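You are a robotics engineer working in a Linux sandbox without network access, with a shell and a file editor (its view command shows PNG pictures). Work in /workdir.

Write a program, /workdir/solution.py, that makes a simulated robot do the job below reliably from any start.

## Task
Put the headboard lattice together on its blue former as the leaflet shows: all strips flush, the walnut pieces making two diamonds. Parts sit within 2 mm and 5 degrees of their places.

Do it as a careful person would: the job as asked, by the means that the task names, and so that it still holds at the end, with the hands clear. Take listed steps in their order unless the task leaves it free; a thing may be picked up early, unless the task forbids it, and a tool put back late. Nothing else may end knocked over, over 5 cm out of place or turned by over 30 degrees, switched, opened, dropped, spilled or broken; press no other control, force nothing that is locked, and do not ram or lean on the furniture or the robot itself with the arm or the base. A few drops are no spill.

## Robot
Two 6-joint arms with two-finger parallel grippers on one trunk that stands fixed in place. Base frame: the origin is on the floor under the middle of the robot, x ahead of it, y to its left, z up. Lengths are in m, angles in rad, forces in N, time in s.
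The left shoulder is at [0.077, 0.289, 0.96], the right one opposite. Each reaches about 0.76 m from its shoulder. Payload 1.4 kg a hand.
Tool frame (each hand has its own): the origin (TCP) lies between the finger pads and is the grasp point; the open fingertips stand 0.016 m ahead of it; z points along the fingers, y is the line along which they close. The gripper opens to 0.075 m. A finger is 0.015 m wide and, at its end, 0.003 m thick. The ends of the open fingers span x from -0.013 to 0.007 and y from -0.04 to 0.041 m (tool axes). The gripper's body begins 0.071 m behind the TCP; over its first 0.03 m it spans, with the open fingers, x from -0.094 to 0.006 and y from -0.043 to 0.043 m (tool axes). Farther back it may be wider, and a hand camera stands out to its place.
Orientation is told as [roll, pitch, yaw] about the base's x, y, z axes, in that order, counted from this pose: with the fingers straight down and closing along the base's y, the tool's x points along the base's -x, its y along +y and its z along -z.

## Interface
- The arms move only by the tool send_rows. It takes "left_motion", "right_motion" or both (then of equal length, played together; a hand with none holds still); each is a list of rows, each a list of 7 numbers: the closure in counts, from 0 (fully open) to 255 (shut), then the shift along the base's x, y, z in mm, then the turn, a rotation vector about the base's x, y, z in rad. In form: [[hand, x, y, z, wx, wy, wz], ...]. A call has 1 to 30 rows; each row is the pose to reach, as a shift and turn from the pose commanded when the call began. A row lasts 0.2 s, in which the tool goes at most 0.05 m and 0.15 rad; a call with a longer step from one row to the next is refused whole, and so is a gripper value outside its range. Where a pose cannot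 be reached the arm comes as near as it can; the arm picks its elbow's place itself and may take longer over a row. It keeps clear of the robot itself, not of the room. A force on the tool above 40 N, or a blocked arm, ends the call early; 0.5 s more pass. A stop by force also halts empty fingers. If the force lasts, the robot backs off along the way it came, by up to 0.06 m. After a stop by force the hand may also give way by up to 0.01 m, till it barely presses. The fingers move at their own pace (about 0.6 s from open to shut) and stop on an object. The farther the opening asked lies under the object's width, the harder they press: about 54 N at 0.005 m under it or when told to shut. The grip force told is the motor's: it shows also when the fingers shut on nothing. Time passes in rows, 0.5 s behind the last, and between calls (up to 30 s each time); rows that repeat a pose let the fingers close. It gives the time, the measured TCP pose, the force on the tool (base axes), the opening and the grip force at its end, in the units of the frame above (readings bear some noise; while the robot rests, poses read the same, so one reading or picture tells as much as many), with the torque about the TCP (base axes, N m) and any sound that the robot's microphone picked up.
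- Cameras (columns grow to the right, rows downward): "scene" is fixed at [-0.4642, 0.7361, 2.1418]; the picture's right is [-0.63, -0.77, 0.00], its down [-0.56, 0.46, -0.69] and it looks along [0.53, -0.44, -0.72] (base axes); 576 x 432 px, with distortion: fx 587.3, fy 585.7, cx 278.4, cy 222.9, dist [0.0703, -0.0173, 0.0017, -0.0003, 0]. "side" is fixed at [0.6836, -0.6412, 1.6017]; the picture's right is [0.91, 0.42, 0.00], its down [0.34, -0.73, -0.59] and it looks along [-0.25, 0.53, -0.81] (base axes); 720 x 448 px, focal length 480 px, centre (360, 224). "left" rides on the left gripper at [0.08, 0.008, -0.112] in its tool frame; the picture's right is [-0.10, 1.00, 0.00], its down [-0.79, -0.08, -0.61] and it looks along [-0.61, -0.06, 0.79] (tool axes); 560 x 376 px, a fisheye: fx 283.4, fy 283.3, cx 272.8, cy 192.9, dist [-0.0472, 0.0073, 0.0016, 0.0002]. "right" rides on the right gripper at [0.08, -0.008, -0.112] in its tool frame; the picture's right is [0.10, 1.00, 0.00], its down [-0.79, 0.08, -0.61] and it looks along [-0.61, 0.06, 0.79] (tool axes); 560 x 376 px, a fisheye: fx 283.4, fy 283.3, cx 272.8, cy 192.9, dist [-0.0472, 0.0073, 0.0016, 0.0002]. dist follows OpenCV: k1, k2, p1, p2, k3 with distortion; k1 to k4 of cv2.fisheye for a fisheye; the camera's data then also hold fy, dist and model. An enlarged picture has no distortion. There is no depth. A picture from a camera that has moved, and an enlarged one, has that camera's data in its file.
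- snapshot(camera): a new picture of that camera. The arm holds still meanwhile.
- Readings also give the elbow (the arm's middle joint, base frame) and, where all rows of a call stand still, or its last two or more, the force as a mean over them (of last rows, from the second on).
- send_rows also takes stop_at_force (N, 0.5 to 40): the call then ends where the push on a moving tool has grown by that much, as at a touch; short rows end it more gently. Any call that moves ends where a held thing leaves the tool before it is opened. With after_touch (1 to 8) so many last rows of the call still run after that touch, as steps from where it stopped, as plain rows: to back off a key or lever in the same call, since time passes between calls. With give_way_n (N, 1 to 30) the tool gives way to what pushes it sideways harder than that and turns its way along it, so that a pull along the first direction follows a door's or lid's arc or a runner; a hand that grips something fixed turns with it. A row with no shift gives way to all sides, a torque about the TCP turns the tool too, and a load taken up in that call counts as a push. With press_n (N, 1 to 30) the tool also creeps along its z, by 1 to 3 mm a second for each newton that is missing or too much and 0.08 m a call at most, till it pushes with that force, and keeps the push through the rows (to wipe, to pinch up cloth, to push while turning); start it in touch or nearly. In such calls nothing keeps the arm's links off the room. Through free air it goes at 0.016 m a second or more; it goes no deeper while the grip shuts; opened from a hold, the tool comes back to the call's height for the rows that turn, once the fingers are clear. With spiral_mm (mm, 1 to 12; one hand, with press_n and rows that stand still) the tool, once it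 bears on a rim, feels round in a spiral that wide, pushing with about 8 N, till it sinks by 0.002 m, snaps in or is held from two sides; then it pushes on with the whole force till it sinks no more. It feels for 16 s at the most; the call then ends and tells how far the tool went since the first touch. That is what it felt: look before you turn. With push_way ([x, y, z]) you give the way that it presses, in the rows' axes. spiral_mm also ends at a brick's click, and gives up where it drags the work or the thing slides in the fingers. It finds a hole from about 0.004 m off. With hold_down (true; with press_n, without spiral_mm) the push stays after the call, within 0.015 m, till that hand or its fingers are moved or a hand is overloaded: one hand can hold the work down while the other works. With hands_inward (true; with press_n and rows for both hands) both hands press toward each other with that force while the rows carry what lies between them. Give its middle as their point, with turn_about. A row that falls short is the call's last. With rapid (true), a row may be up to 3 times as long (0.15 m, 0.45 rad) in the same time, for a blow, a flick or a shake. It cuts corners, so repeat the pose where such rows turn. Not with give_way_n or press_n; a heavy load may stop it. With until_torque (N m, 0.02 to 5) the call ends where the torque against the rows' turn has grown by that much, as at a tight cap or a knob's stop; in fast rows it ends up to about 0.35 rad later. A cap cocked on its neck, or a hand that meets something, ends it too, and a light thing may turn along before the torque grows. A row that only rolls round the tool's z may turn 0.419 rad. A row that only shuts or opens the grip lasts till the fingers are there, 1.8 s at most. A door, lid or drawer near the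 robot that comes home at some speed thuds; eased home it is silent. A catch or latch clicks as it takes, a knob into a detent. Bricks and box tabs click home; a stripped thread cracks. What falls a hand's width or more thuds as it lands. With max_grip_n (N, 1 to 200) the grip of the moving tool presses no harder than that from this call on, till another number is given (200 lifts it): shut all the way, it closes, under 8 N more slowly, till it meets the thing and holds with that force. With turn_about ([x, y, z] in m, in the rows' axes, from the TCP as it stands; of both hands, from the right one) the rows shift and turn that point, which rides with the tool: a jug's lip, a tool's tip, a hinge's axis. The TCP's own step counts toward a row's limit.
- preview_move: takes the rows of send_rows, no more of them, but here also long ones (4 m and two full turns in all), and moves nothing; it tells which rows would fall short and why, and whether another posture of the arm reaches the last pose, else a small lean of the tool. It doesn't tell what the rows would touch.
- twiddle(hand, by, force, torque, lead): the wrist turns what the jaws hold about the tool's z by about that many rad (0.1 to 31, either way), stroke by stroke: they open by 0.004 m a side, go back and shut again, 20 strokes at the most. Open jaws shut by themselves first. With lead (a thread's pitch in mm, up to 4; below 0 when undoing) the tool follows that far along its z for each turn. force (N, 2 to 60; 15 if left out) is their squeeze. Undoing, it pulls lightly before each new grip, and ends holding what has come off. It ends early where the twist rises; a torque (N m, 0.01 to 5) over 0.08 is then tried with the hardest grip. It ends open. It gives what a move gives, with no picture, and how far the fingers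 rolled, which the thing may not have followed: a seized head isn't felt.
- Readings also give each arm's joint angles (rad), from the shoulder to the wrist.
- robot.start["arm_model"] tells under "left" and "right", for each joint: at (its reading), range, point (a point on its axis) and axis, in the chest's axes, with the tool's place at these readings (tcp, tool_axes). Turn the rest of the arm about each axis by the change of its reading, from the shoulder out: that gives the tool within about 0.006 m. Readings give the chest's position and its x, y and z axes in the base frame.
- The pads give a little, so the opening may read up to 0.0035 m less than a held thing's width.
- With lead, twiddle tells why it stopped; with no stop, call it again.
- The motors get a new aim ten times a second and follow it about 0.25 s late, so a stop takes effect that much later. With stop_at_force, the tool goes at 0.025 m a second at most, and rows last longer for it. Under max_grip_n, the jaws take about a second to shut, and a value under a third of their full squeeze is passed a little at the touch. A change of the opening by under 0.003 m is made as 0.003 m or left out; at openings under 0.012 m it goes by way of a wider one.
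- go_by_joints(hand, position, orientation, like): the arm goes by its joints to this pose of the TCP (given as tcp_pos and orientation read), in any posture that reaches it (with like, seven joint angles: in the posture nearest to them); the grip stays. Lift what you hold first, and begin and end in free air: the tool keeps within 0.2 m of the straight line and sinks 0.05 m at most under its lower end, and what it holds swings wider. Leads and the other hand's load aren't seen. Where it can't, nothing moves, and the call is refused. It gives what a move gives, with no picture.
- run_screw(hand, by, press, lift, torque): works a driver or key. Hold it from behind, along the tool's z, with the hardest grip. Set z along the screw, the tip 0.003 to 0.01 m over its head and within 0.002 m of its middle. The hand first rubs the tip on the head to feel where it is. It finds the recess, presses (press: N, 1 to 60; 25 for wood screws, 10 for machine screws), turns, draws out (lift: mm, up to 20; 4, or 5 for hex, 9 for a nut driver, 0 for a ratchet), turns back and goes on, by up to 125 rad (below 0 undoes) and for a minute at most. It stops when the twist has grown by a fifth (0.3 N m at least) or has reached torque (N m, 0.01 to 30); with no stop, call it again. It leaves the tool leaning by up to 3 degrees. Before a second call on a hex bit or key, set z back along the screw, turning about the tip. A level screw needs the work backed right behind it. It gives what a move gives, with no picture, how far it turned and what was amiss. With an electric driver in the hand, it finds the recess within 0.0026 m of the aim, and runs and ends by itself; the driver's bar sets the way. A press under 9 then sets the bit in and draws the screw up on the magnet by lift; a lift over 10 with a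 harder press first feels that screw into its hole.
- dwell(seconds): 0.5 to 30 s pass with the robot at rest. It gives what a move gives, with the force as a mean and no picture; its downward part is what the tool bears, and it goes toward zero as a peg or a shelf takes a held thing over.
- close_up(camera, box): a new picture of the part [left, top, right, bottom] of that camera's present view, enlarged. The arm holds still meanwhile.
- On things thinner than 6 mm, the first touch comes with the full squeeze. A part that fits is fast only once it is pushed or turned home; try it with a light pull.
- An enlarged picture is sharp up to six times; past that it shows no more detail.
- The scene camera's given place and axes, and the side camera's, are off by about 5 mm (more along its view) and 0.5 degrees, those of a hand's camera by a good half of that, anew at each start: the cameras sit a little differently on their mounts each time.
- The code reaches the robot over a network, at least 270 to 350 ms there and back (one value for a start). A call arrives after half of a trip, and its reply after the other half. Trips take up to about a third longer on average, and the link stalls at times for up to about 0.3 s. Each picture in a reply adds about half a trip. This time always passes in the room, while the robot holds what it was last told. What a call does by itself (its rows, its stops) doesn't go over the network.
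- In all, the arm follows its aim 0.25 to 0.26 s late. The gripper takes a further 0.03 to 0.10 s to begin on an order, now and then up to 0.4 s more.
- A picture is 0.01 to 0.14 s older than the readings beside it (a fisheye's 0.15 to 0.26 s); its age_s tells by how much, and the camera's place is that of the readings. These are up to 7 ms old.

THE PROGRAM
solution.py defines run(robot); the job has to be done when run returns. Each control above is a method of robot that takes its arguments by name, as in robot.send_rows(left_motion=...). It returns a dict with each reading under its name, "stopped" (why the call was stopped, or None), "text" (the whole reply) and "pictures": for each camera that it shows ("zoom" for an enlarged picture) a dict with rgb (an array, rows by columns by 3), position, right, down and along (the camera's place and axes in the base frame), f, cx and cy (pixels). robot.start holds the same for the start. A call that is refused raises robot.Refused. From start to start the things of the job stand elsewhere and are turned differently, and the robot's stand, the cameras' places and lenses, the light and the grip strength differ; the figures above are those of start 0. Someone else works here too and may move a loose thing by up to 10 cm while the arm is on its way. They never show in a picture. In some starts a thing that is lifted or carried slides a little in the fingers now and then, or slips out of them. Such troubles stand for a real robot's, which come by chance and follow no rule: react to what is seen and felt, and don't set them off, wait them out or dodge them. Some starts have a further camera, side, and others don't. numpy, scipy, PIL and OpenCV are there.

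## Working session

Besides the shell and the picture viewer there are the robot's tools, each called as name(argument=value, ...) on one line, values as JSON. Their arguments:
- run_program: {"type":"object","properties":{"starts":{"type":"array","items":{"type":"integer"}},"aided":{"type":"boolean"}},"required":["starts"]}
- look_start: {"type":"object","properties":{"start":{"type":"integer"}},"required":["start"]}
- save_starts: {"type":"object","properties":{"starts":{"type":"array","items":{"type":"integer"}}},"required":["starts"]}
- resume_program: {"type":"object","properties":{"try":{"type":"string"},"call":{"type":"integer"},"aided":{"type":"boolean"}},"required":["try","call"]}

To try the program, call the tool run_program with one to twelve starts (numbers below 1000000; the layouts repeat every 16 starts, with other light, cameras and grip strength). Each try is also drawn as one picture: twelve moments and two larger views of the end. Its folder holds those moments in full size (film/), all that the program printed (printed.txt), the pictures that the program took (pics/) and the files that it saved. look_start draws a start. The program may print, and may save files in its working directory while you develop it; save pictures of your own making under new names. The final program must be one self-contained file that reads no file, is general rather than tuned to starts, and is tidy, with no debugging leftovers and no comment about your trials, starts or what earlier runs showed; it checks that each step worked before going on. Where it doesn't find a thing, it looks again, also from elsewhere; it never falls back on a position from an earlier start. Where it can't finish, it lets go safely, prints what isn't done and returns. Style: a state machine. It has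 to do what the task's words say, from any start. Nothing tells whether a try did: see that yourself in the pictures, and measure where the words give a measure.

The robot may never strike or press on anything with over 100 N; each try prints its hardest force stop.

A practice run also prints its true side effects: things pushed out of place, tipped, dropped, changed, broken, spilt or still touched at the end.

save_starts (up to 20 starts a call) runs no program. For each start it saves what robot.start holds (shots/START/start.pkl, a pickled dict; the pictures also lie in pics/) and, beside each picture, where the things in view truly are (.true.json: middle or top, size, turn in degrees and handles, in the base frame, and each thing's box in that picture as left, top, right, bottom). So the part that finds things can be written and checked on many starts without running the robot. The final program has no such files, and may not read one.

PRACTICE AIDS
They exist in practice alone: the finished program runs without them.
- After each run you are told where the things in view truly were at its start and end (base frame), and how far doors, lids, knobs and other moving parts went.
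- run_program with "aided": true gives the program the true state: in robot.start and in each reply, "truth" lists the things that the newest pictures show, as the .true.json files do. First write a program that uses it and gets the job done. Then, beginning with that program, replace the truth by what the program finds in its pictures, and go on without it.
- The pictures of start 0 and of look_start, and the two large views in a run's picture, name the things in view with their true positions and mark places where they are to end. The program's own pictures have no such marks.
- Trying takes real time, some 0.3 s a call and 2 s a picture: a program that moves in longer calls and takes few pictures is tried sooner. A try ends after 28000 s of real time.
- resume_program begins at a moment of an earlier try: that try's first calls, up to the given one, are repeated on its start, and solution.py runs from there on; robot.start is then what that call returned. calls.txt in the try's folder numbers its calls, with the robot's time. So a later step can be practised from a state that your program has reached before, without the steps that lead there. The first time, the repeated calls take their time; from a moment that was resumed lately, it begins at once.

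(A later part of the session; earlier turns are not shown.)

```bash
cd /workdir && cat src/i_job.py
```

```text
# ---------------------------------------------------------------- the job

PLATE_HEIGHT = 0.763                      # a first guess; the pictures settle it
FORMER_DOUBT = (0.03, 0.03, 0.03, 0.1, 0.1, 0.1)
FLUSH, PRESSED_FLUSH = 1.2, 1.8           # mm that a part may seem to stand proud, before and after pressing it
PATIENCE = 12                             # troubles in a row before giving up
# Points of the board to look at (from the former's middle), and the way to look across them, in degrees:
# all round the former first, then wherever a part may have got to.
VIEWS = ((-0.12, -0.31, 90), (0.06, -0.3, 90), (-0.17, 0, 0), (-0.05, 0.29, 90),
         (-0.05, 0.38, 90), (-0.05, 0.22, 90), (-0.2, -0.15, 0), (-0.05, -0.22, 90), (0, -0.4, 90), (0, 0, 0), (-0.2, 0.15, 0),
         (-0.15, -0.33, 0), (0.05, -0.33, 0), (0.1, 0.3, 45), (-0.15, 0.33, 135), (0, -0.5, 90), (0, 0.48, 90), (0.15, 0, 0))
CLEAR_RAY = np.array([0, -0.38, 1])       # through the middle of what a camera sees beyond the fingertips


class State(enum.Enum):
    CALIBRATE = "learn the arms' errors from the former"
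    CHOOSE = "choose the next part and place"
    SURVEY = "find the loose parts"
    GAUGE = "see how near a part lies to the board's edge"
    SLIDE = "slide a part clear of the board's edge"
    RAKE = "rake a far part nearer"
    PICK = "pick a part up"
    ROUTE = "find a way on for the held part"
    HAND_OVER = "hand the part over, to turn it upright"
    LAY_DOWN = "lay the part down, to take it anew"
    SEAT = "guide the part into its place"
    CHECK = "see whether the part sits flush"
    INSPECT = "look the lattice over"
    PRESS = "press a part down"
    DRAW_NEAR = "draw the former nearer"
    PUSH_BACK = "push the former back to its place"
    RECOVER = "get clear after a trouble"
    FINISH = "let go and clear the hands"
    END = "end"


class Job:
    """The state machine: each state is a method that returns the next state."""

    def __init__(self, robot):
        readings = dict(robot.start)
        self.robot = robot
        self.left, self.right = self.arms = [Arm(robot, readings, side) for side in ("left", "right")]
        self.scene = Scene(level((0.5, 0, PLATE_HEIGHT)))
        self.calibrated = self.reviewed = False
        self.arm, self.place = self.right, PLACES[0]           # what is being worked with and on
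        self.part = self.grasp = self.load = self.where = None
        self.lost = None                                       # where a part was last, that has to be found again
        self.unchecked = []                                    # filled places that have yet to be seen flush
        self.doubtful = set()                                  # and those that never were
        self.shunned = []                                      # poses of the hand from which a part was not got
        self.tries = collections.Counter()

    def run(self, state=State.CALIBRATE):
        while state is not State.END:
            try:
                state = getattr(self, state.name.lower())()
            except (Trouble, self.robot.Refused) as trouble:
                print(f"Could not {state.value}: {trouble}")
                progress = len(self.scene.filled)
                self.tries[progress] += 1
                state = (State.END if state is State.FINISH else
                         State.RECOVER if self.tries[progress] <= PATIENCE else State.FINISH)
        for place in [*self.scene.empty(), *self.doubtful.union(self.unchecked)]:
            print(f"Not done: {place.name}")

    # ---- helpers

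    @property
    def clear_height(self):
        return self.scene.former[2, 3] + CARRYING_HEIGHT + 10 * MM

    def planner(self):
        return Planner(self.arms, self.scene, self.shunned)

    def park(self, arm):
        goal = hand_pose(arm.base * (1, 1, 0) + (0.2, arm.sign * 0.17, PLATE_HEIGHT + 0.19), arm.sign * 30 * DEG)
        if np.linalg.norm(gap(arm.pose, goal)[:3]) > 0.04:
            arm.travel(goal, self.clear_height)

    def use(self, arm):
        self.park(other_arm(self.arms, arm))
        self.arm = arm
        return arm

    def look_at(self, point, across, distance, slant=5, detail=None):
        """A picture from above a point, looking along a heading or against it, with the narrowed fingers out of the way."""
        options = []
        for arm, back, turn, lean, nearer in itertools.product(self.arms, (0, 180), (0, -25, 25, -50, 50), (5, -10, 20, 35), (0, 0.06, 0.12)):
            target = point + unit(arm.base - point) * (1, 1, 0) * nearer
            pose = arm.sighting_pose(target, distance, (across + back + turn) * DEG, lean * DEG, ray=CLEAR_RAY)
            options.append((abs(turn) / 100 + abs(lean - slant) / 80 + 8 * nearer + 0.15 * (arm is not self.arm)
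                            + max(0, -0.05 - arm.sign * pose[1, 3]) * 5 + max(0.3, arm.strain(pose)), arm, pose))
        options.sort(key=lambda option: option[0])
        arm, pose = next((option[1:] for option in options if posture_cost(*option[1:]) < HOPELESS), (None, None))
        if arm is None:
            raise Trouble("no hand gets there to look")
        self.use(arm).opening = 13 * MM
        arm.travel(pose, self.clear_height)
        return arm.look(detail)

    def vet(self, picture):
        """Ticks off the parts that a picture shows flush; tells how high the first one's ends stand, and if it is there."""
        scene, places = self.scene, self.unchecked
        former = scene.see_former(picture)
        heights = [scene.see_place(picture, former, place, 0.9 if i else 2) for i, place in enumerate(places)]
        self.unchecked = [place for place, ends in zip(places, heights) if ends is None or
                          max(ends.mean(), 0.77 * ends.max()) > (PRESSED_FLUSH if self.tries[State.PRESS, place] else FLUSH)]
        return heights[0], scene.occupied(picture, former, places[0])

    def take(self, arm, kind, grasp, locate, lying=False):
        """Comes down on a part, whose pose locate() tells from a fresh look, and shuts the fingers on it.

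        Beside a lying part the fingertips go on down until they bear on what it lies on.
        """
        pose = locate()
        for opening in (grasp.opening, (grasp.opening + grasp.width) / 2 + MM):
            arm.settle(grasp.before(pose, 0.02), 2 * MM, tries=2)
            if opening < arm.opening:
                arm.grip(opening)
            pose = locate()
            goal = pose @ grasp.approach
            arm.glide(goal, 5 * MM)
            arm.settle(goal, 1.8 * MM, tries=1)
            if lying or gap(goal, arm.pose)[:3] @ pose[:3, :3] @ grasp.back < 4.5 * MM and apart(arm.pose, goal) < 8 * MM:
                break
        else:
            raise Trouble(f"the fingers do not get down beside the {kind.name}")
        if lying:
            arm.glide(shift(-Z * 7 * MM) @ goal, 3 * MM)
            goal[2, 3] = arm.pose[2, 3]
        else:
            arm.settle(goal, 1.8 * MM, tries=1)
        miss = inv(goal) @ arm.pose
        arm.grip(0)
        load = Load(arm, kind, grasp.hold @ shift(miss[:3, 3] * (1, 0, 1)) @ turn_about(Y * rotvec(miss[:3, :3])), grasp.width)
        load.check()
        return load

    def locate(self, part, hand=None, others=()):
        """Finds a part anew from where the arm stands, and makes sure that a pose of the hand at it still suits."""
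        before, pose = part.pose, self.scene.see_part(self.arm, part.kind, part.pose, others)
        if pose is None:
            raise Trouble(f"the {part.kind.name} is not where it was")
        part.pose = pose
        if hand is not None and (face_toward(before[2]) != face_toward(pose[2]) or self.arm.strain(pose @ hand) == np.inf):
            self.scene.note(Part(part.kind, pose))
            self.lost = None
            raise Trouble(f"the {part.kind.name} lies otherwise than it seemed")
        return pose

    def stand_over(self, hand, opening):
        """Brings the hand over the chosen part, which counts as lost until it is held or seen again."""
        self.scene.loose.remove(self.part)
        self.lost, self.arm.opening = self.part.pose, opening
        self.arm.travel(hand, self.clear_height)

    def stroke(self, opening):
        """Pushes the chosen part along as planned, and tells about where it is then."""
        part, (_, arm, hand, way) = self.part, self.where
        self.tries["strokes", len(self.scene.filled)] += 1
        self.use(arm)
        self.stand_over(shift(Z * 0.045) @ levelled(part.pose) @ frame(hand[:3, :3]), WIDE)
        start = levelled(self.locate(part)) @ hand
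        arm.grip(opening)
        push(arm, start, 0, way)
        return shift(way * 0.6) @ part.pose

    # ---- states

    def calibrate(self):
        calibration = None
        for arm in (self.right, self.left):
            picture, fit = self.find_former(self.use(arm))
            calibration = calibration or Calibration(self.arms, level((*fit.pose[:2, 3], PLATE_HEIGHT), yaw_of(fit.pose)))
            calibration.add(arm, picture, fit)
            for turn, lean, roll, distance in ((45, 0, 0, 0.35), (50, 20, -20, 0.3), (0, 0, 15, 0.37), (0, 25, 0, 0.3),
                                               (-55, 0, 0, 0.35), (-30, 15, 20, 0.32)):
                target = calibration.former[:3, 3]
                poses = (arm.sighting_pose(target + unit(arm.base - target) * (1, 1, 0) * back, distance,
                                           arm.bearing(target) + arm.sign * turn * DEG,
                                           (lean + more) * DEG, arm.sign * roll * DEG)
                         for back, more in ((0, 0), (0.03, 5), (0.06, 10), (0.1, 10), (0.14, 15)))
                pose = next((pose for pose in poses if arm.strain(pose) < 0.7), None)
                if pose is not None:
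                    arm.travel(pose, self.clear_height)
                    picture = arm.look()
                    fit = Fit(picture, [(FORMER, np.eye(4))], calibration.former, FORMER_DOUBT, radius=30)
                    if fit.quality > 0.5 and fit.count > 60:
                        calibration.add(arm, picture, fit)
        self.scene, self.calibrated = Scene(calibration.former), True
        return State.CHOOSE

    def find_former(self, arm):
        for x, y, yaw in ((0.38, 0.1, -10), (0.34, 0.03, -35), (0.36, 0.25, 0), (0.3, 0.15, -15)):
            place = (x, arm.sign * y, PLATE_HEIGHT + 0.22)
            arm.travel(hand_pose(place, arm.sign * yaw * DEG, 12 * DEG), self.clear_height)
            picture = arm.look()
            guess = spot_former(picture, PLATE_HEIGHT)
            if guess is not None:
                arm.cast_of_light = arm.cast_of_light + colour_cast(picture, guess)
                picture = arm.look()
                fit = Fit(picture, [(FORMER, np.eye(4))], guess, FORMER_DOUBT, radius=45)
                if fit.quality > 0.5 and fit.count > 60:
                    return picture, fit
        raise Trouble("the former is not to be seen")

    def choose(self):
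        scene, empty = self.scene, self.scene.empty()
        if self.unchecked:
            return State.INSPECT
        if not empty:
            if (inv(scene.former) @ scene.home)[0, 3] > 0.02 and self.tries[State.PUSH_BACK] < 3:
                return State.PUSH_BACK
            if self.reviewed:
                return State.FINISH
            self.unchecked, self.doubtful, self.reviewed = list(scene.filled), set(), True
            return State.INSPECT
        places = [place for place in empty if place.step == empty[0].step]
        parts = scene.supply(places[0].kind)
        if not parts or self.lost is not None:
            return State.SURVEY
        planner = self.planner()
        cost, self.part, self.place, arm, self.grasp = planner.choice(
            [part for part in parts if scene.on_former(part.pose)] or parts, places)
        if scene.filled and self.tries[State.DRAW_NEAR] < 5 and (cost > 1.5 or places[0].kind is not LONG):
            self.where = planner.nearer((17 if cost < HOPELESS else 12) * MM)
            if self.where is not None:
                return State.DRAW_NEAR
        may_nudge = self.tries["strokes", len(scene.filled)] < 4
        if cost == HOPELESS:
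            self.part = min(parts, key=lambda part: part.pose[0, 3])
            self.where = planner.nudging(self.part, planner.rakes, 0)
            if self.where and may_nudge and not scene.on_former(self.part.pose):
                return State.RAKE
            scene.loose = [part for part in scene.loose if part not in parts]
            raise Trouble(f"no {places[0].kind.name} can be brought to its place")
        room = planner.edge_room(self.part.kind, self.part.pose, self.grasp)
        if room < -1 * MM and self.part.gauged and may_nudge:
            self.where = planner.nudging(self.part, planner.slides, WIDE)
            if self.where:
                return State.SLIDE
        self.use(arm)
        return State.GAUGE if room < 14 * MM and not self.part.gauged else State.PICK

    def survey(self):
        scene, needed, lost = self.scene, self.scene.empty()[0].kind, self.lost
        turn = 37 * self.tries[State.SURVEY]
        aside = rot(Z * turn * DEG) @ X * 0.03 * bool(turn)
        views = [(scene.home[:3, 3] + (x, y, -PLATE) + aside, across) for x, y, across in VIEWS]
        if lost is not None:
            point = np.r_[lost[:2, 3], views[0][0][2]]
            views.sort(key=lambda view: np.linalg.norm(view[0] - point))
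            views.insert(0, (point, yaw_of(lost) / DEG + 90))
        for point, across in views:
            picture, kinds = self.look_at(point, across, 0.36), {*scene.missing(), needed}
            if self.tries[State.PICK] and np.linalg.norm(point - scene.former[:3, 3]) < 0.26:
                scene.see_on_top(picture, kinds)
            scene.see_loose(picture, point, kinds)
            if not scene.missing():
                break
        self.lost = None
        self.tries[State.SURVEY] += 1
        if not scene.supply(needed):
            raise Trouble(f"no {needed.name} is to be seen")
        return State.CHOOSE

    def gauge(self):
        part = self.part
        self.stand_over(self.grasp.before(part.pose, 0.04), WIDE)
        top = self.locate(part)[:3, 3] + Z * part.kind.width / 2
        self.scene.board.align(self.arm.look(part.corners), top)
        part.gauged, self.lost = True, None
        self.scene.loose.append(part)
        return State.CHOOSE

    def slide(self):
        self.scene.note(Part(self.part.kind, self.stroke(WIDE)))
        self.lost = None
        return State.CHOOSE

    def rake(self):
        self.lost = self.stroke(0)
        return State.CHOOSE

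    def pick(self):
        arm, part, grasp = self.arm, self.part, self.grasp
        self.tries[State.PICK] += 1
        self.shunned.append(part.pose @ grasp.approach)
        self.stand_over(grasp.before(part.pose, 0.035), grasp.opening)
        self.load = self.take(arm, part.kind, grasp, lambda: self.locate(part, grasp.approach), part.lying)
        arm.rise(0.04)
        self.load.check()
        self.shunned.pop()
        self.lost = None
        return State.ROUTE

    def route(self):
        load = self.load
        self.tries[load] += 1
        if self.tries[load] <= 3:
            self.scene.see_hold(load.arm.look(), load)
            cost, state, self.where = self.planner().routing(load, self.place)
            if cost < HOPELESS:
                return state
        self.where = self.planner().setting_aside(load)
        self.tries[len(self.scene.filled)] += 1
        return State.LAY_DOWN

    def hand_over(self):
        load, (pose, grasp) = self.load, self.where
        giver, taker = load.arm, other_arm(self.arms, load.arm)
        giver.travel(pose @ load.hold, pose[2, 3] - 0.02)
        load.check()
        taker.opening = grasp.opening
        taker.travel(grasp.before(load.pose, 0.04), pose[2, 3])
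        self.arm, part, others = taker, Part(load.kind, load.pose), [(hand_shape(load.width), giver.pose)]
        self.load = self.take(taker, load.kind, grasp, lambda: self.locate(part, others=others))
        giver.grip(load.width + 16 * MM)
        giver.glide(giver.pose @ shift(-Z * 0.04), 8 * MM)
        self.use(taker)
        self.load.check()
        return State.ROUTE

    def lay_down(self):
        scene, load, arm = self.scene, self.load, self.load.arm
        arm.travel(shift(Z * 0.02) @ scene.former @ self.where @ load.hold, self.clear_height)
        load.check()
        pose = scene.former @ self.where
        if scene.on_former(pose):
            pose = scene.see_former(arm.look(), [load.body]) @ self.where
        arm.settle(shift(Z * 10 * MM) @ pose @ load.hold, 2 * MM, 3 * MM, 2)
        arm.glide(shift(-Z * 3 * MM) @ pose @ load.hold, 2 * MM)
        scene.note(Part(load.kind, load.pose))
        self.load = None
        arm.let_go(load.width, arm.pose)
        return State.CHOOSE

    def seat(self):
        scene, load, at = self.scene, self.load, self.scene.former @ self.where
        inward = inv(at)[:3, :3] @ (load.arm.base - at[:3, 3])
        signs = np.where((load.hold[0, 3] if load.kind is LONG else inward[0], inward[1]) > np.zeros(2), 1, -1)
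        signs *= ((1, 1), (1, -1), (-1, 1), (-1, -1))[self.tries[self.place] % 4]
        self.tries[self.place] += 1
        seating = Seating(scene, load, self.where, signs)
        self.unchecked = list(scene.filled)
        {LONG: seating.long_strip, SHORT: seating.short_strip, DIAGONAL: seating.diagonal}[load.kind]()
        seating.push_home()
        scene.fill(self.place)
        self.load, self.unchecked, self.reviewed = None, [self.place] + self.unchecked * (self.tries[self.place] > 1), False
        return State.CHECK

    def check(self):
        self.arm.grip(WIDE)
        self.vet(self.arm.look(self.scene.corners(self.unchecked[0])))
        return State.CHOOSE

    def inspect(self):
        scene, place = self.scene, self.unchecked[0]
        at, sights = scene.former @ place.pose, []
        for turn in (90, 45, 135):
            picture = self.look_at(at[:3, 3], yaw_of(at) / DEG + turn, 0.2 + place.kind.length / 4, 22, scene.corners(place))
            sights.append(self.vet(picture))
            if place not in self.unchecked:
                return State.CHOOSE
        there = sum(there for _, there in sights) > 1
        self.tries[State.PRESS, place] += 1
        presses = self.tries[State.PRESS, place]
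        if there and presses % 3:
            slope = sum(ends[0] - ends[1] for ends, _ in sights if ends is not None) or (-1) ** presses
            self.where = apply(place.pose, (0.35 * place.kind.length * np.sign(slope), 0, HEIGHT / 2 * MM))
            return State.PRESS
        self.unchecked.remove(place)
        if there and (presses > 3 or place.kind is not scene.filled[-1].kind):
            self.doubtful.add(place)
            return State.CHOOSE
        scene.filled.remove(place)
        if there:
            scene.note(Part(place.kind, at))
        else:
            self.lost = at
        raise Trouble(f"{place.name} is not in its place")

    def press(self):
        scene = self.scene
        point = apply(scene.former, self.where)
        cost, arm, pose = cheapest((posture_cost(arm, pose) + abs(lean) / 100, arm, pose) for arm in self.arms for lean in range(-10, 35, 5)
                                   for pose in [hand_pose(point, arm.bearing(point), lean * DEG)])
        if cost == HOPELESS:
            raise Trouble("it is out of reach")
        self.use(arm).opening = 0
        arm.travel(shift(Z * 0.04) @ pose, self.clear_height)
        pose[:3, 3] = apply(scene.see_former(arm.look()), self.where)
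        push(arm, pose, 6)
        return State.CHECK

    def draw_near(self):
        scene, goal = self.scene, self.where
        self.tries[State.DRAW_NEAR] += 1
        cost, *choice = self.planner().handle(goal)
        if cost == HOPELESS:
            raise Trouble("there is nothing to hold it by")
        place, arm, grasp = choice
        self.use(arm).opening = opening_for(grasp.width)
        arm.travel(grasp.before(scene.former @ place.pose, 0.035), self.clear_height)
        self.unchecked = [place]
        load = self.take(arm, place.kind, grasp, lambda: scene.see_former(arm.look()) @ place.pose)
        start = arm.pose
        drag(arm, goal @ inv(scene.former) @ start, scene.former[:3, 3] - start[:3, 3], 11.5)
        scene.slid(gap(scene.former, arm.pose @ inv(start) @ scene.former)[:3] * (1, 1, 0))
        arm.let_go(load.width, arm.pose)
        return State.CHECK

    def push_back(self):
        scene = self.scene
        self.tries[State.PUSH_BACK] += 1
        distance = (inv(scene.former) @ scene.home)[0, 3]
        cost, arm, hand = self.planner().backing(distance + 0.02)
        if cost == HOPELESS:
            raise Trouble("no hand gets there")
        self.use(arm).opening = WIDE
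        arm.travel(shift(Z * 0.05) @ scene.former @ hand, self.clear_height)
        arm.settle(scene.see_former(arm.look()) @ hand, 3 * MM, tries=2)
        start, way = arm.pose, scene.former[:3, 0]
        drag(arm, shift(way * (distance + 0.018)) @ start, np.zeros(3), 16)
        scene.slid(way * max(0, gap(start, arm.pose)[:3] @ way - 0.012))
        arm.glide(shift(-way * 0.015) @ arm.pose, 5 * MM)
        arm.rise(0.06)
        scene.see_former(arm.look())
        return State.CHOOSE

    def recover(self):
        if self.load and not self.load.held:
            self.lost, self.load = self.load.pose, None
        for arm in self.arms:
            if not (self.load and self.load.arm is arm):
                if arm.opening == 0:
                    arm.grip(opening_for(arm.reading("gripper_width")))
                if np.linalg.norm(gap(self.left.pose, self.right.pose)[:3]) < 0.15:
                    arm.glide(arm.pose @ shift(-Z * 0.04), 6 * MM)
                elif arm.pose[2, 3] < self.clear_height - 0.02:
                    arm.rise(0.04)
        if self.load:
            arm = self.use(self.load.arm)
            arm.rise(self.clear_height - 0.02 - arm.pose[2, 3])
        return State.ROUTE if self.load else State.CHOOSE if self.calibrated else State.CALIBRATE

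    def finish(self):
        load = self.load
        if load and load.held:
            with contextlib.suppress(Trouble):
                self.where = self.planner().setting_aside(load)
                self.lay_down()
            if self.load and load.held:
                load.arm.sink()
                load.arm.let_go(load.width, load.arm.pose)
        for arm in self.arms:
            self.park(arm)
        return State.END


def run(robot):
    Job(robot).run()
```

```bash
cd /workdir && cat src/d_arm.py src/g_seat.py
```

```text
# ---------------------------------------------------------------- arms

JOINTS = [0, 1, 3, 4, 5, 6]
TIP = shift((0.5 * MM, 0, 16 * MM))       # from the TCP to the point between the fingertips
WIDE = 75 * MM
CARRYING_HEIGHT = 65 * MM                 # of the fingertips over the former's plate
STRAIGHT_ELBOW, LEAST_BEND = 0.24, 0.15
STIFFNESS = np.array([80, 80, 80, 10, 10, 10])     # of the joints, N m / rad
# What is learnt about an arm: joint offsets, sag under load, base shift, camera tilt.
DOUBT = np.r_[np.full(6, 0.06), np.full(4, 0.1), np.full(3, 0.015), np.full(3, 0.007)]


def opening_for(width):
    """The opening that just clears what was held; in a long strip's notches there is little room."""
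    return width + (6.5 if width > 0.05 else 10) * MM


def other_arm(arms, arm):
    return arms[1 - arms.index(arm)]


class Arm:
    """One arm. All poses are true poses of the point between the fingertips."""

    def __init__(self, robot, readings, side):
        self.robot, self.readings, self.side = robot, readings, side
        self.sign = 1 if side == "left" else -1
        model, chest = readings["arm_model"][side], np.array(readings["chest position"])
        self.home, self.limits = np.array(model["at"])[JOINTS], np.array(model["range"])[JOINTS]
        self.pivots, self.axes = np.array(model["point"])[JOINTS] + chest, unit(np.array(model["axis"])[JOINTS])
        self.home_pose = frame(nearest_turn(np.array(model["tool_axes"]).T), model["tcp"] + chest) @ TIP
        self.base = self.pivots[0]
        self.wrist = self.pivots[5] + self.axes[5] * ((self.pivots[4] - self.pivots[5]) @ self.axes[5])
        self.take_readings()
        self.lens = Lens(readings["pictures"][side])
        self.picture_size = np.array(readings["pictures"][side]["rgb"].shape[1::-1])
        self.told_mount = inv(self.told) @ self.told_camera(readings["pictures"][side])
        self.errors, self.mount_shift, self.cast_of_light = np.zeros(len(DOUBT)), np.zeros(3), np.zeros(2)
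        self.opening = WIDE

    # ---- kinematics

    def take_readings(self):
        turn = Rotation.from_euler("xyz", self.reading("orientation")).as_matrix()
        self.told = frame(turn, self.reading("tcp_pos")) @ hand_pose((0, 0, 0)) @ TIP
        self.joints = np.array(self.reading("joint angles"))[JOINTS]

    def reading(self, name):
        return self.readings[f"{self.side}_{name}"]

    @staticmethod
    def told_camera(data):
        return frame(nearest_turn(np.array([data["right"], data["down"], data["along"]]).T), data["position"])

    def chain(self, joints):
        pose, pivots, axes = np.eye(4), [], []
        for pivot, axis, angle in zip(self.pivots, self.axes, joints - self.home):
            pivots.append(apply(pose, pivot))
            axes.append(pose[:3, :3] @ axis)
            pose = pose @ turn_about(axis * angle, pivot)
        return pose @ self.home_pose, np.array(pivots), np.array(axes)

    def slack(self, joints, errors, links=None):
        """How far the joints truly stand from their readings."""
        told, pivots, axes = links or self.chain(joints)
        load = (np.cross(apply(told, (-0.04, 0, -0.11)) - pivots, -Z) * axes).sum(1)
        return errors[:6] + np.r_[0, errors[6:10] * load[1:5], 0]

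    def model(self, joints, errors):
        """The pose as read and the true pose at these joint readings, and the Jacobian."""
        told, pivots, axes = links = self.chain(joints)
        true = self.chain(joints + self.slack(joints, errors, links))[0]
        return told, shift(errors[10:13]) @ true, np.c_[np.cross(axes, told[:3, 3] - pivots), axes].T

    def correction(self, joints, errors):
        told, true, _ = self.model(joints, errors)
        return true @ inv(told)

    def mount(self, errors):
        return frame(rot(errors[13:16]), self.mount_shift) @ self.told_mount

    @property
    def pose(self):
        return self.correction(self.joints, self.errors) @ self.told

    def true_angles(self, goal):
        """The joints' true angles at a pose, or None where the arm is too short."""
        (_, shoulder, _, elbow_end, _, _), (up, pitch, _, _, sway, spin) = self.pivots, self.axes
        finger = self.home_pose[:3, 2]
        wrist = apply(goal @ inv(self.home_pose), self.wrist) - self.errors[10:13] - self.base
        swing = angle_about(up, self.wrist - self.base, wrist)
        turn, wrist = rot(-swing * up) @ goal[:3, :3], rot(-swing * up) @ wrist
        tilt = angle_about(pitch, finger, turn[:, 2])
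        turn = rot(-tilt * pitch) @ turn
        side = angle_about(sway, finger, turn[:, 2])
        roll = angle_about(spin, self.home_pose[:3, 1], rot(-side * sway) @ turn[:, 1])
        span = wrist + self.base - shoulder - rot(tilt * pitch) @ (self.wrist - elbow_end)
        upper, lower = np.diff(self.pivots[1:4], axis=0)
        cosine = (span @ span - upper @ upper - lower @ lower) / (2 * np.sqrt((upper @ upper) * (lower @ lower)))
        if abs(cosine) > np.cos(LEAST_BEND):
            return None
        bend = np.arccos(cosine) - angle_about(pitch, upper, lower)
        lift = angle_about(pitch, upper + rot(bend * pitch) @ lower, span)
        angles = self.home + (swing, lift, bend, tilt - lift - bend, side, roll)
        middle = self.limits.mean(1)
        return (angles - middle + np.pi) % (2 * np.pi) - np.pi + middle

    def solve(self, goal):
        """The joint readings at a pose, or None."""
        angles = self.true_angles(goal)
        if angles is None:
            return None
        joints = angles - self.slack(angles - self.errors[:6], self.errors)
        return joints if (np.abs(joints - self.limits.mean(1)) < np.diff(self.limits).ravel() / 2 - 0.04).all() else None

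    def strain(self, goal):
        """0 for an easy posture, about 1 close to the arm's limits, infinite where too little room is left."""
        angles = self.true_angles(goal)
        if angles is None:
            return np.inf
        bend, joints = angles[2] - STRAIGHT_ELBOW, angles - self.errors[:6]
        room = min((joints - self.limits[:, 0]).min(), (self.limits[:, 1] - joints).min())
        if bend < 0.3 or room < 0.1:
            return np.inf
        return max(0, 1.5 - bend / 0.6) ** 2 + max(0, 1.35 - room / 0.27) ** 2

    def pushing(self, pose, wrench):
        """The command under which the hand, if it is at this pose, pushes with this force and torque."""
        joints = self.solve(pose)
        joints = self.joints if joints is None else joints
        told, _, jacobian = self.model(joints, self.errors)
        return pose @ inv(told) @ self.chain(joints + jacobian.T @ wrench / STIFFNESS)[0]

    # ---- motion

    def follow(self, goals):
        """Plays one row for each pose, as steps from where the hand stands."""
        joints, origin, poses = self.joints, self.told @ inv(TIP), []
        for goal in goals + goals[-1:]:
            reached = self.solve(goal)
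            joints = joints if reached is None else reached
            last = poses[-1] if poses else origin
            step = gap(last, inv(self.correction(joints, self.errors)) @ goal @ inv(TIP))
            count = int(max(np.linalg.norm(step[:3]) / 0.045, np.linalg.norm(step[3:]) / 0.14)) + 1
            poses += [moved(last, step * (i + 1) / count) for i in range(count)]
        self.send_path([origin] + poses)

    def play(self, path):
        """Plays a path of commands whose first pose stands for the present command."""
        turn = inv(self.correction(self.joints, self.errors))
        self.send_path([turn @ pose @ inv(TIP) for pose in path])

    def send_path(self, poses):
        for first in range(0, len(poses) - 1, 30):
            self.send([gap(poses[first], pose) for pose in poses[first + 1:first + 31]])

    def send(self, steps):
        closure = float(np.clip(255 * (1 - self.opening / WIDE), 0, 255))
        rows = [[closure, *map(float, step[:3] / MM), *map(float, step[3:])] for step in steps]
        reply = self.robot.send_rows(**{f"{self.side}_motion": rows})
        self.readings.update(reply)
        self.take_readings()
        if reply["stopped"]:
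            raise Trouble(f"the {self.side} arm was stopped: {reply['stopped']}")
        short = re.search(r"out of reach.*?row (\d+).*?short by ([\d.]+) m", reply["text"])
        if short and float(short[2]) + np.linalg.norm((steps[-1] - steps[int(short[1]) - 1])[:3]) > 0.01:
            raise Trouble(f"the {self.side} arm does not reach that far")

    def glide(self, goal, pace=15 * MM):
        """Goes straight to a pose, by about pace in a row."""
        self.follow(line(self.pose, goal, pace))

    def settle(self, goal, within=1.0 * MM, pace=6 * MM, tries=4):
        """Goes straight to a pose and makes up for what the soft joints leave."""
        for _ in range(tries):
            if apart(self.pose, goal) < within:
                break
            self.glide(goal, pace)

    def raised(self, pose, floor):
        """The pose lifted to a height; if need be, it is also drawn in and leant toward the arm's base."""
        if floor <= pose[2, 3]:
            return pose
        pose, inward = shift(Z * (floor - pose[2, 3])) @ pose, unit((self.base - pose[:3, 3]) * (1, 1, 0))
        poses = (moved(pose, np.r_[inward * 0.01, np.cross(Z, inward) * 0.04] * k) for k in range(6))
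        return next((eased for eased in poses if self.strain(eased) < np.inf), pose)

    def rise(self, height):
        self.glide(self.raised(self.pose, self.pose[2, 3] + height), 8 * MM)

    def sink(self):
        """Goes down until the hand, or what it holds, bears on something."""
        height = np.inf
        while self.pose[2, 3] < height - 3 * MM:
            height = self.pose[2, 3]
            self.glide(shift(-Z * 7 * MM) @ self.pose, 3 * MM)

    def travel(self, goal, floor):
        """Goes to a pose by way of the joints, crossing over no lower than floor."""
        start = self.pose
        first, last = self.raised(start, floor), self.raised(goal, floor)
        begin, end = self.solve(first), self.solve(last)
        if end is None:
            raise Trouble(f"a pose is out of the {self.side} arm's reach")
        begin, path = self.joints if begin is None else begin, []
        count = int(max(np.abs(end - begin).max() / 0.09, np.linalg.norm(gap(first, last)[:3]) / 0.03)) + 2
        for share in 0.5 - 0.5 * np.cos(np.linspace(0, np.pi, count + 1)[1:]):
            pose = self.model(begin + share * (end - begin), self.errors)[1]
            pose[2, 3] = max(pose[2, 3], first[2, 3] + share * (last[2, 3] - first[2, 3]))
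            path.append(pose)
        self.follow(line(start, first, 0.02) + path + line(last, goal, 0.02))

    def grip(self, opening):
        self.opening = opening
        self.send([np.zeros(6)] * 2)
        return self.reading("gripper_width")

    def let_go(self, width, rest):
        """Opens a little, takes off what push is left by going to a pose, and rises."""
        self.grip(opening_for(width))
        self.settle(rest, 2.5 * MM, 3 * MM, 1)
        self.rise(0.045)

    # ---- sight

    def look(self, points=None):
        """A picture; given points that fill little of the view, an enlarged one of them."""
        box = None
        if points is not None:
            pixels = self.lens.project(apply(inv(self.pose @ self.mount(self.errors)), points))
            low, high = np.clip([pixels.min(0) - 25, pixels.max(0) + 25], 0, self.picture_size)
            if 10 < (high - low).min() and (high - low).max() < 280:
                half = max((high - low).max(), 150) / 2
                middle = np.clip((low + high) / 2, half, self.picture_size - half)
                box = [int(edge) for edge in np.r_[middle - half, middle + half]]
        if box:
            data = self.robot.close_up(camera=self.side, box=box)["pictures"]["zoom"]
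        else:
            data = self.robot.snapshot(camera=self.side)["pictures"][self.side]
        self.told = self.told_camera(data) @ inv(self.told_mount)
        pose = self.pose
        hand = hand_shape(self.reading("gripper_width")), pose
        return Picture(data["rgb"], Lens(data), pose @ self.mount(self.errors), hand, self.cast_of_light)

    def sighting_pose(self, target, distance, yaw, lean, roll=0.0, ray=None):
        """The hand's pose from which the camera sees a point this far off, along a ray of its own or past the fingertips."""
        way = unit(-self.told_mount[:3, 3] if ray is None else self.told_mount[:3, :3] @ ray)
        return hand_pose(target, yaw, lean, roll) @ shift(-self.told_mount[:3, 3] - way * distance)

    def bearing(self, point):
        return np.arctan2(point[1] - self.base[1], point[0] - self.base[0])



# ---------------------------------------------------------------- seating by touch

class Seating:
    """Guides a held part into its place, along the walls that it meets.

    A stance tells, in the place's frame (mm, degrees, N), where the part's underside is meant to be and how
    hard it is to push: x along it, ya, za and yb, zb at its two bearing points a and b, and its roll.
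    signs mirrors the frame, which chooses the end that goes in first and the side that it comes from.
    """

    NAMES = ("x", "ya", "za", "yb", "zb", "roll", "fx", "fya", "fza", "fyb", "fzb")

    def __init__(self, scene, load, at, signs=(1, 1)):
        self.scene, self.load, self.arm, self.at = scene, load, load.arm, at
        self.place, self.mirror = scene.former @ at, np.diag([*signs, 1.0, 1.0])
        self.points = np.array([(side * load.kind.bearing, 0, -HEIGHT / 2 * MM) for side in (1, -1)])
        self.stance = np.zeros(len(self.NAMES))

    def hand_at(self, stance):
        x, ya, za, yb, zb = np.array(stance[:5]) * MM
        slope, foot = np.array([0, zb - za, ya - yb]) / (2 * self.load.kind.bearing), self.points.mean(0)
        pose = shift((x, (ya + yb) / 2, (za + zb) / 2)) @ turn_about(slope, foot) @ turn_about(X * stance[5] * DEG, foot)
        return self.place @ self.mirror @ pose @ self.mirror @ self.load.hold

    def stance_at(self, hand):
        pose = self.mirror @ inv(self.place) @ hand @ inv(self.load.hold) @ self.mirror
        a, b = (apply(pose, self.points) - self.points) / MM
        return np.r_[(a[0] + b[0]) / 2, a[1:], b[1:], np.arctan2(pose[2, 1], pose[2, 2]) / DEG]

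    @property
    def now(self):
        """Where the part has got to."""
        return types.SimpleNamespace(**dict(zip(self.NAMES, self.stance_at(self.arm.pose))))

    def command(self, stance):
        hand = self.hand_at(stance)
        forces = np.array([stance[6:9], (0, *stance[9:])]) @ (self.place @ self.mirror)[:3, :3].T
        levers = apply(hand @ inv(self.load.hold) @ self.mirror, self.points) - hand[:3, 3]
        return self.arm.pushing(hand, np.r_[forces.sum(0), np.cross(levers, forces).sum(0)])

    def play(self, *moves):
        """Plays moves of (rows, changes of the stance) in one go."""
        path = [self.command(self.stance)]
        for rows, changes in moves:
            begin, end = self.stance, self.stance.copy()
            end[[self.NAMES.index(name) for name in changes]] = list(changes.values())
            path += [self.command(stance) for stance in np.linspace(begin, end, rows + 1)[1:]]
            self.stance = end
        self.arm.play(path + path[-1:] * 2)

    def look(self):
        """Sees anew where the place is and how the part sits in the fingers."""
        self.load.check()
        picture = self.arm.look()
        former = self.scene.see_former(picture, [self.load.body])
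        self.scene.see_hold(picture, self.load, former)
        self.place = former @ self.at

    def hover(self, *stance):
        """Comes down to a stance in free air, ending on the way down so that the joints' friction is always the same."""
        above = shift(Z * 12 * MM)
        self.arm.travel(above @ self.hand_at(stance), self.scene.former[2, 3] + CARRYING_HEIGHT)
        self.look()
        self.arm.settle(above @ self.hand_at(stance), 4 * MM, 2 * MM, 2)
        self.arm.glide(self.hand_at(stance), 2 * MM)
        self.stance = np.r_[self.stance_at(self.arm.pose), np.zeros(5)]

    def until(self, done, searches, astray=lambda now: False):
        """Plays one list of moves after the other until the part has got where it should, or else backs out."""
        for moves in searches:
            self.play(*moves)
            if not self.load.held or astray(self.now):
                break
            if done(self.now):
                return
        self.play((8, dict(zip(self.NAMES, np.r_[self.stance_at(self.arm.pose), np.zeros(5)]))), (12, dict(za=40, zb=40)))
        raise Trouble(f"the {self.load.kind.name} does not go in")

    def lower_by(self, excess):
        """Corrects the hold by what touch tells: the part's ends are this much lower, along the line of sight."""
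        hand = self.arm.pose
        command, stance = self.hand_at(self.stance), self.stance_at(hand)
        sight = apply(self.mirror @ inv(self.place), [self.load.pose[:3, 3], apply(hand, self.arm.told_mount[:3, 3])])
        along, _, up = sight[1] - sight[0]
        stance[[0, 2, 4]] -= np.r_[np.mean(excess) * np.clip(along / up, -0.7, 0.7), excess]
        self.load.hold = self.load.hold @ inv(self.hand_at(stance)) @ hand
        self.stance[:6] = self.stance_at(command)

    def nudges(self):
        """Moves that work the part along under a light push, harder where it sticks, and back once it is past its place."""
        way, force = 1, 2.0
        for _ in range(9):
            now = self.now
            way = -way if way * now.x > 5 else way
            yield [(8, dict(x=now.x + 4 * way, za=now.za - 1.5, zb=now.zb - 1.5, fx=way * force)), (3, {}),
                   (5, dict(za=now.za - 4, zb=now.zb - 4, fx=0))]
            force = min(force + (abs(self.now.x - now.x) < 2.5), 5.5)

    def push_home(self):
        """Presses the part down, rocking it while it sticks, and lets go."""
        easy = dict(x=0, ya=0, yb=0, za=0, zb=0, roll=0, fx=0, fya=0, fyb=0, fza=-0.5, fzb=-0.5)
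        rocking = [(5, dict(fx=side, fya=side / 2, fyb=side / 2, roll=side, fza=-2.5, fzb=-2.5)) for side in (-1.5, 1.5)]
        self.until(lambda now: max(now.za, now.zb) < 4.5, (
            [(8, dict(easy, fza=-1.5, fzb=-1.5)), (4, easy)],
            [*rocking, (5, easy)],
            [*rocking, *rocking, (5, easy)]))
        self.arm.let_go(self.load.width, shift(Z * 1 * MM) @ self.hand_at(np.zeros(6)))

    def long_strip(self):
        """One end is swept into its slot and pushed to the slot's root, then the other is swept in."""
        self.hover(-7, -5, 16, -5, 28, -6)
        ease = 6, dict(ya=0, za=3, roll=-4, fya=0)
        self.until(lambda now: now.za < 5.5, (
            [(6, dict(x=-7, ya=-5, za=8, yb=-5, zb=20, roll=-6, fza=-1)), (14, dict(ya=2, za=5, fya=1.2)), ease],
            [(14, dict(ya=4, roll=-6, fya=2.5)), ease],
            [(20, dict(ya=-4, roll=3, fya=-2.5)), ease]))
        ease = 6, dict(yb=0, zb=3, roll=-1, fyb=0, fx=1.5)
        self.until(lambda now: now.zb < 5.5, (
            [(10, dict(x=0.5, za=2, zb=16, fza=-0.5, fx=2.5)), (8, dict(zb=9, fzb=-1.0)),
             (16, dict(yb=2, zb=6, fyb=1.8)), ease],
            [(16, dict(yb=4, roll=-4, fyb=3, fx=3.5)), ease],
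            [(22, dict(yb=-4, roll=3, fyb=-3, fx=3.5)), ease]))

    def short_strip(self):
        """It is swept sideways into the long strips' notches, then slid along until its own notches drop."""
        self.hover(-11, -4, 26, -4, 26, -5)
        ease = 6, dict(ya=0, yb=0, za=11, zb=10, roll=0, fya=0, fyb=0)
        self.until(lambda now: now.za + now.zb < 2 * 17, (
            [(6, dict(x=-11, ya=-4, yb=-4, za=19, zb=19, roll=-5, fza=-0.7, fzb=-0.7)),
             (16, dict(ya=2, yb=2, za=15, zb=15, fya=1, fyb=1)), (4, dict(roll=-1, za=12, zb=12)), ease],
            [(8, dict(ya=3, yb=0, roll=-3, fya=2, fyb=0)), (10, dict(ya=0, yb=3, fya=0, fyb=2)), ease],
            [(18, dict(ya=-3, yb=-3, roll=3, fya=-1.5, fyb=-1.5)), ease]))
        self.lower_by(np.clip(np.array([self.now.za, self.now.zb]) - HEIGHT / 2, -2, 5))
        sweep = [(4, dict(za=9, zb=9)), (18, dict(x=1, za=8, zb=7, fx=2.5)), (5, dict(x=0, za=4, zb=4, fx=0))]
        self.until(lambda now: now.za + now.zb < 2 * 6, itertools.chain([sweep], self.nudges()))

    def diagonal(self):
        """One point is dipped into the cell and pushed into its corner, then the other is swung over its own."""
        self.hover(-12, 0, 28, -2, 28, 0)
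        self.play((8, dict(x=-12, ya=0, yb=-2, za=17, zb=17, roll=0, fzb=-1.3)), (2, {}))
        self.lower_by(np.full(2, np.clip(self.now.zb - HEIGHT + 0.8, -6, 7)))
        self.until(lambda now: now.za < 17, (
            [(8, dict(x=-11, za=12, zb=19, roll=-3, fzb=-0.5))], [(8, dict(x=-19, za=11))]))
        ease = 7, dict(x=0, yb=0, za=8, zb=10, roll=0, fx=0.3, fyb=0, fza=-0.5, fzb=-1.5)

        def corner(side, push):
            return [(14, dict(x=2 * push, yb=-2 * side, za=13, zb=19, roll=-3 * side, fx=push, fza=0, fzb=-0.5))]

        def swing(side, push):
            return [(4, dict(x=3, za=12, zb=16, fx=0.6 * push, fzb=-1.5)),
                    (16, dict(yb=push * side, fyb=(push - 1.5) * side / 2)), ease]

        self.until(lambda now: now.zb < 15, (corner(1, 2.5), swing(1, 2), [(6, dict(za=4, zb=7, fzb=-2))],
                                             corner(-1, 3.5), swing(-1, 3), corner(1, 4.5), swing(1, 4)),
                   astray=lambda now: now.x > 8 or now.za > 17.5)


def push(arm, goal, force, way=np.zeros(3)):
    """Comes down at a pose until it bears, presses harder by a force, goes along a way as far as it gets, and rises."""
    arm.settle(shift(Z * 0.02) @ goal, 1.5 * MM)
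    arm.glide(shift(Z * 4 * MM) @ goal, 3 * MM)
    arm.sink()
    start, command = arm.pose, arm.pushing(arm.pose, np.r_[-Z * force, 0, 0, 0])
    arm.play([start, *line(start, command, 3 * MM), command, command])
    for _ in range(10):
        left = gap(arm.pose, shift(way) @ goal)[:3] * (1, 1, 0)
        if left @ unit(way) > 3 * MM:
            before, command = command, shift(left * min(0.6, 0.015 / np.linalg.norm(left))) @ command
            arm.play([before, *line(before, command, 2 * MM), command])
    arm.play([command, *line(command, arm.pose, 3 * MM)])
    arm.rise(0.045)


def drag(arm, goal, lever, most):
    """Slides the former over the board with the force that this takes, up to most; lever leads to its middle."""
    start, step = arm.pose, gap(arm.pose, goal)
    length, way = np.linalg.norm(step[:3]), unit(step[:3])
    wrench = np.r_[way, np.cross(lever * (1, 1, 0), way)]
    stance = np.zeros(2)

    def go(distance, force):
        rows = int(abs(distance - stance[0]) / (4 * MM) + abs(force - stance[1]) / 0.6) + 2
        path = [arm.pushing(moved(start, step * d / length), wrench * f) for d, f in np.linspace(stance, (distance, force), rows)]
        arm.play(path + path[-1:] * 2)
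        stance[:] = distance, force
        return gap(start, arm.pose)[:3] @ way

    done, force = 0.0, 4.0
    while done < length - 6 * MM and force < most:
        before, done = done, go(min(done + 8 * MM, length), force)
        force += 1 if done - before < 4 * MM else -1 if done - before > 15 * MM else 0
    go(done - 3 * MM, 0)
```

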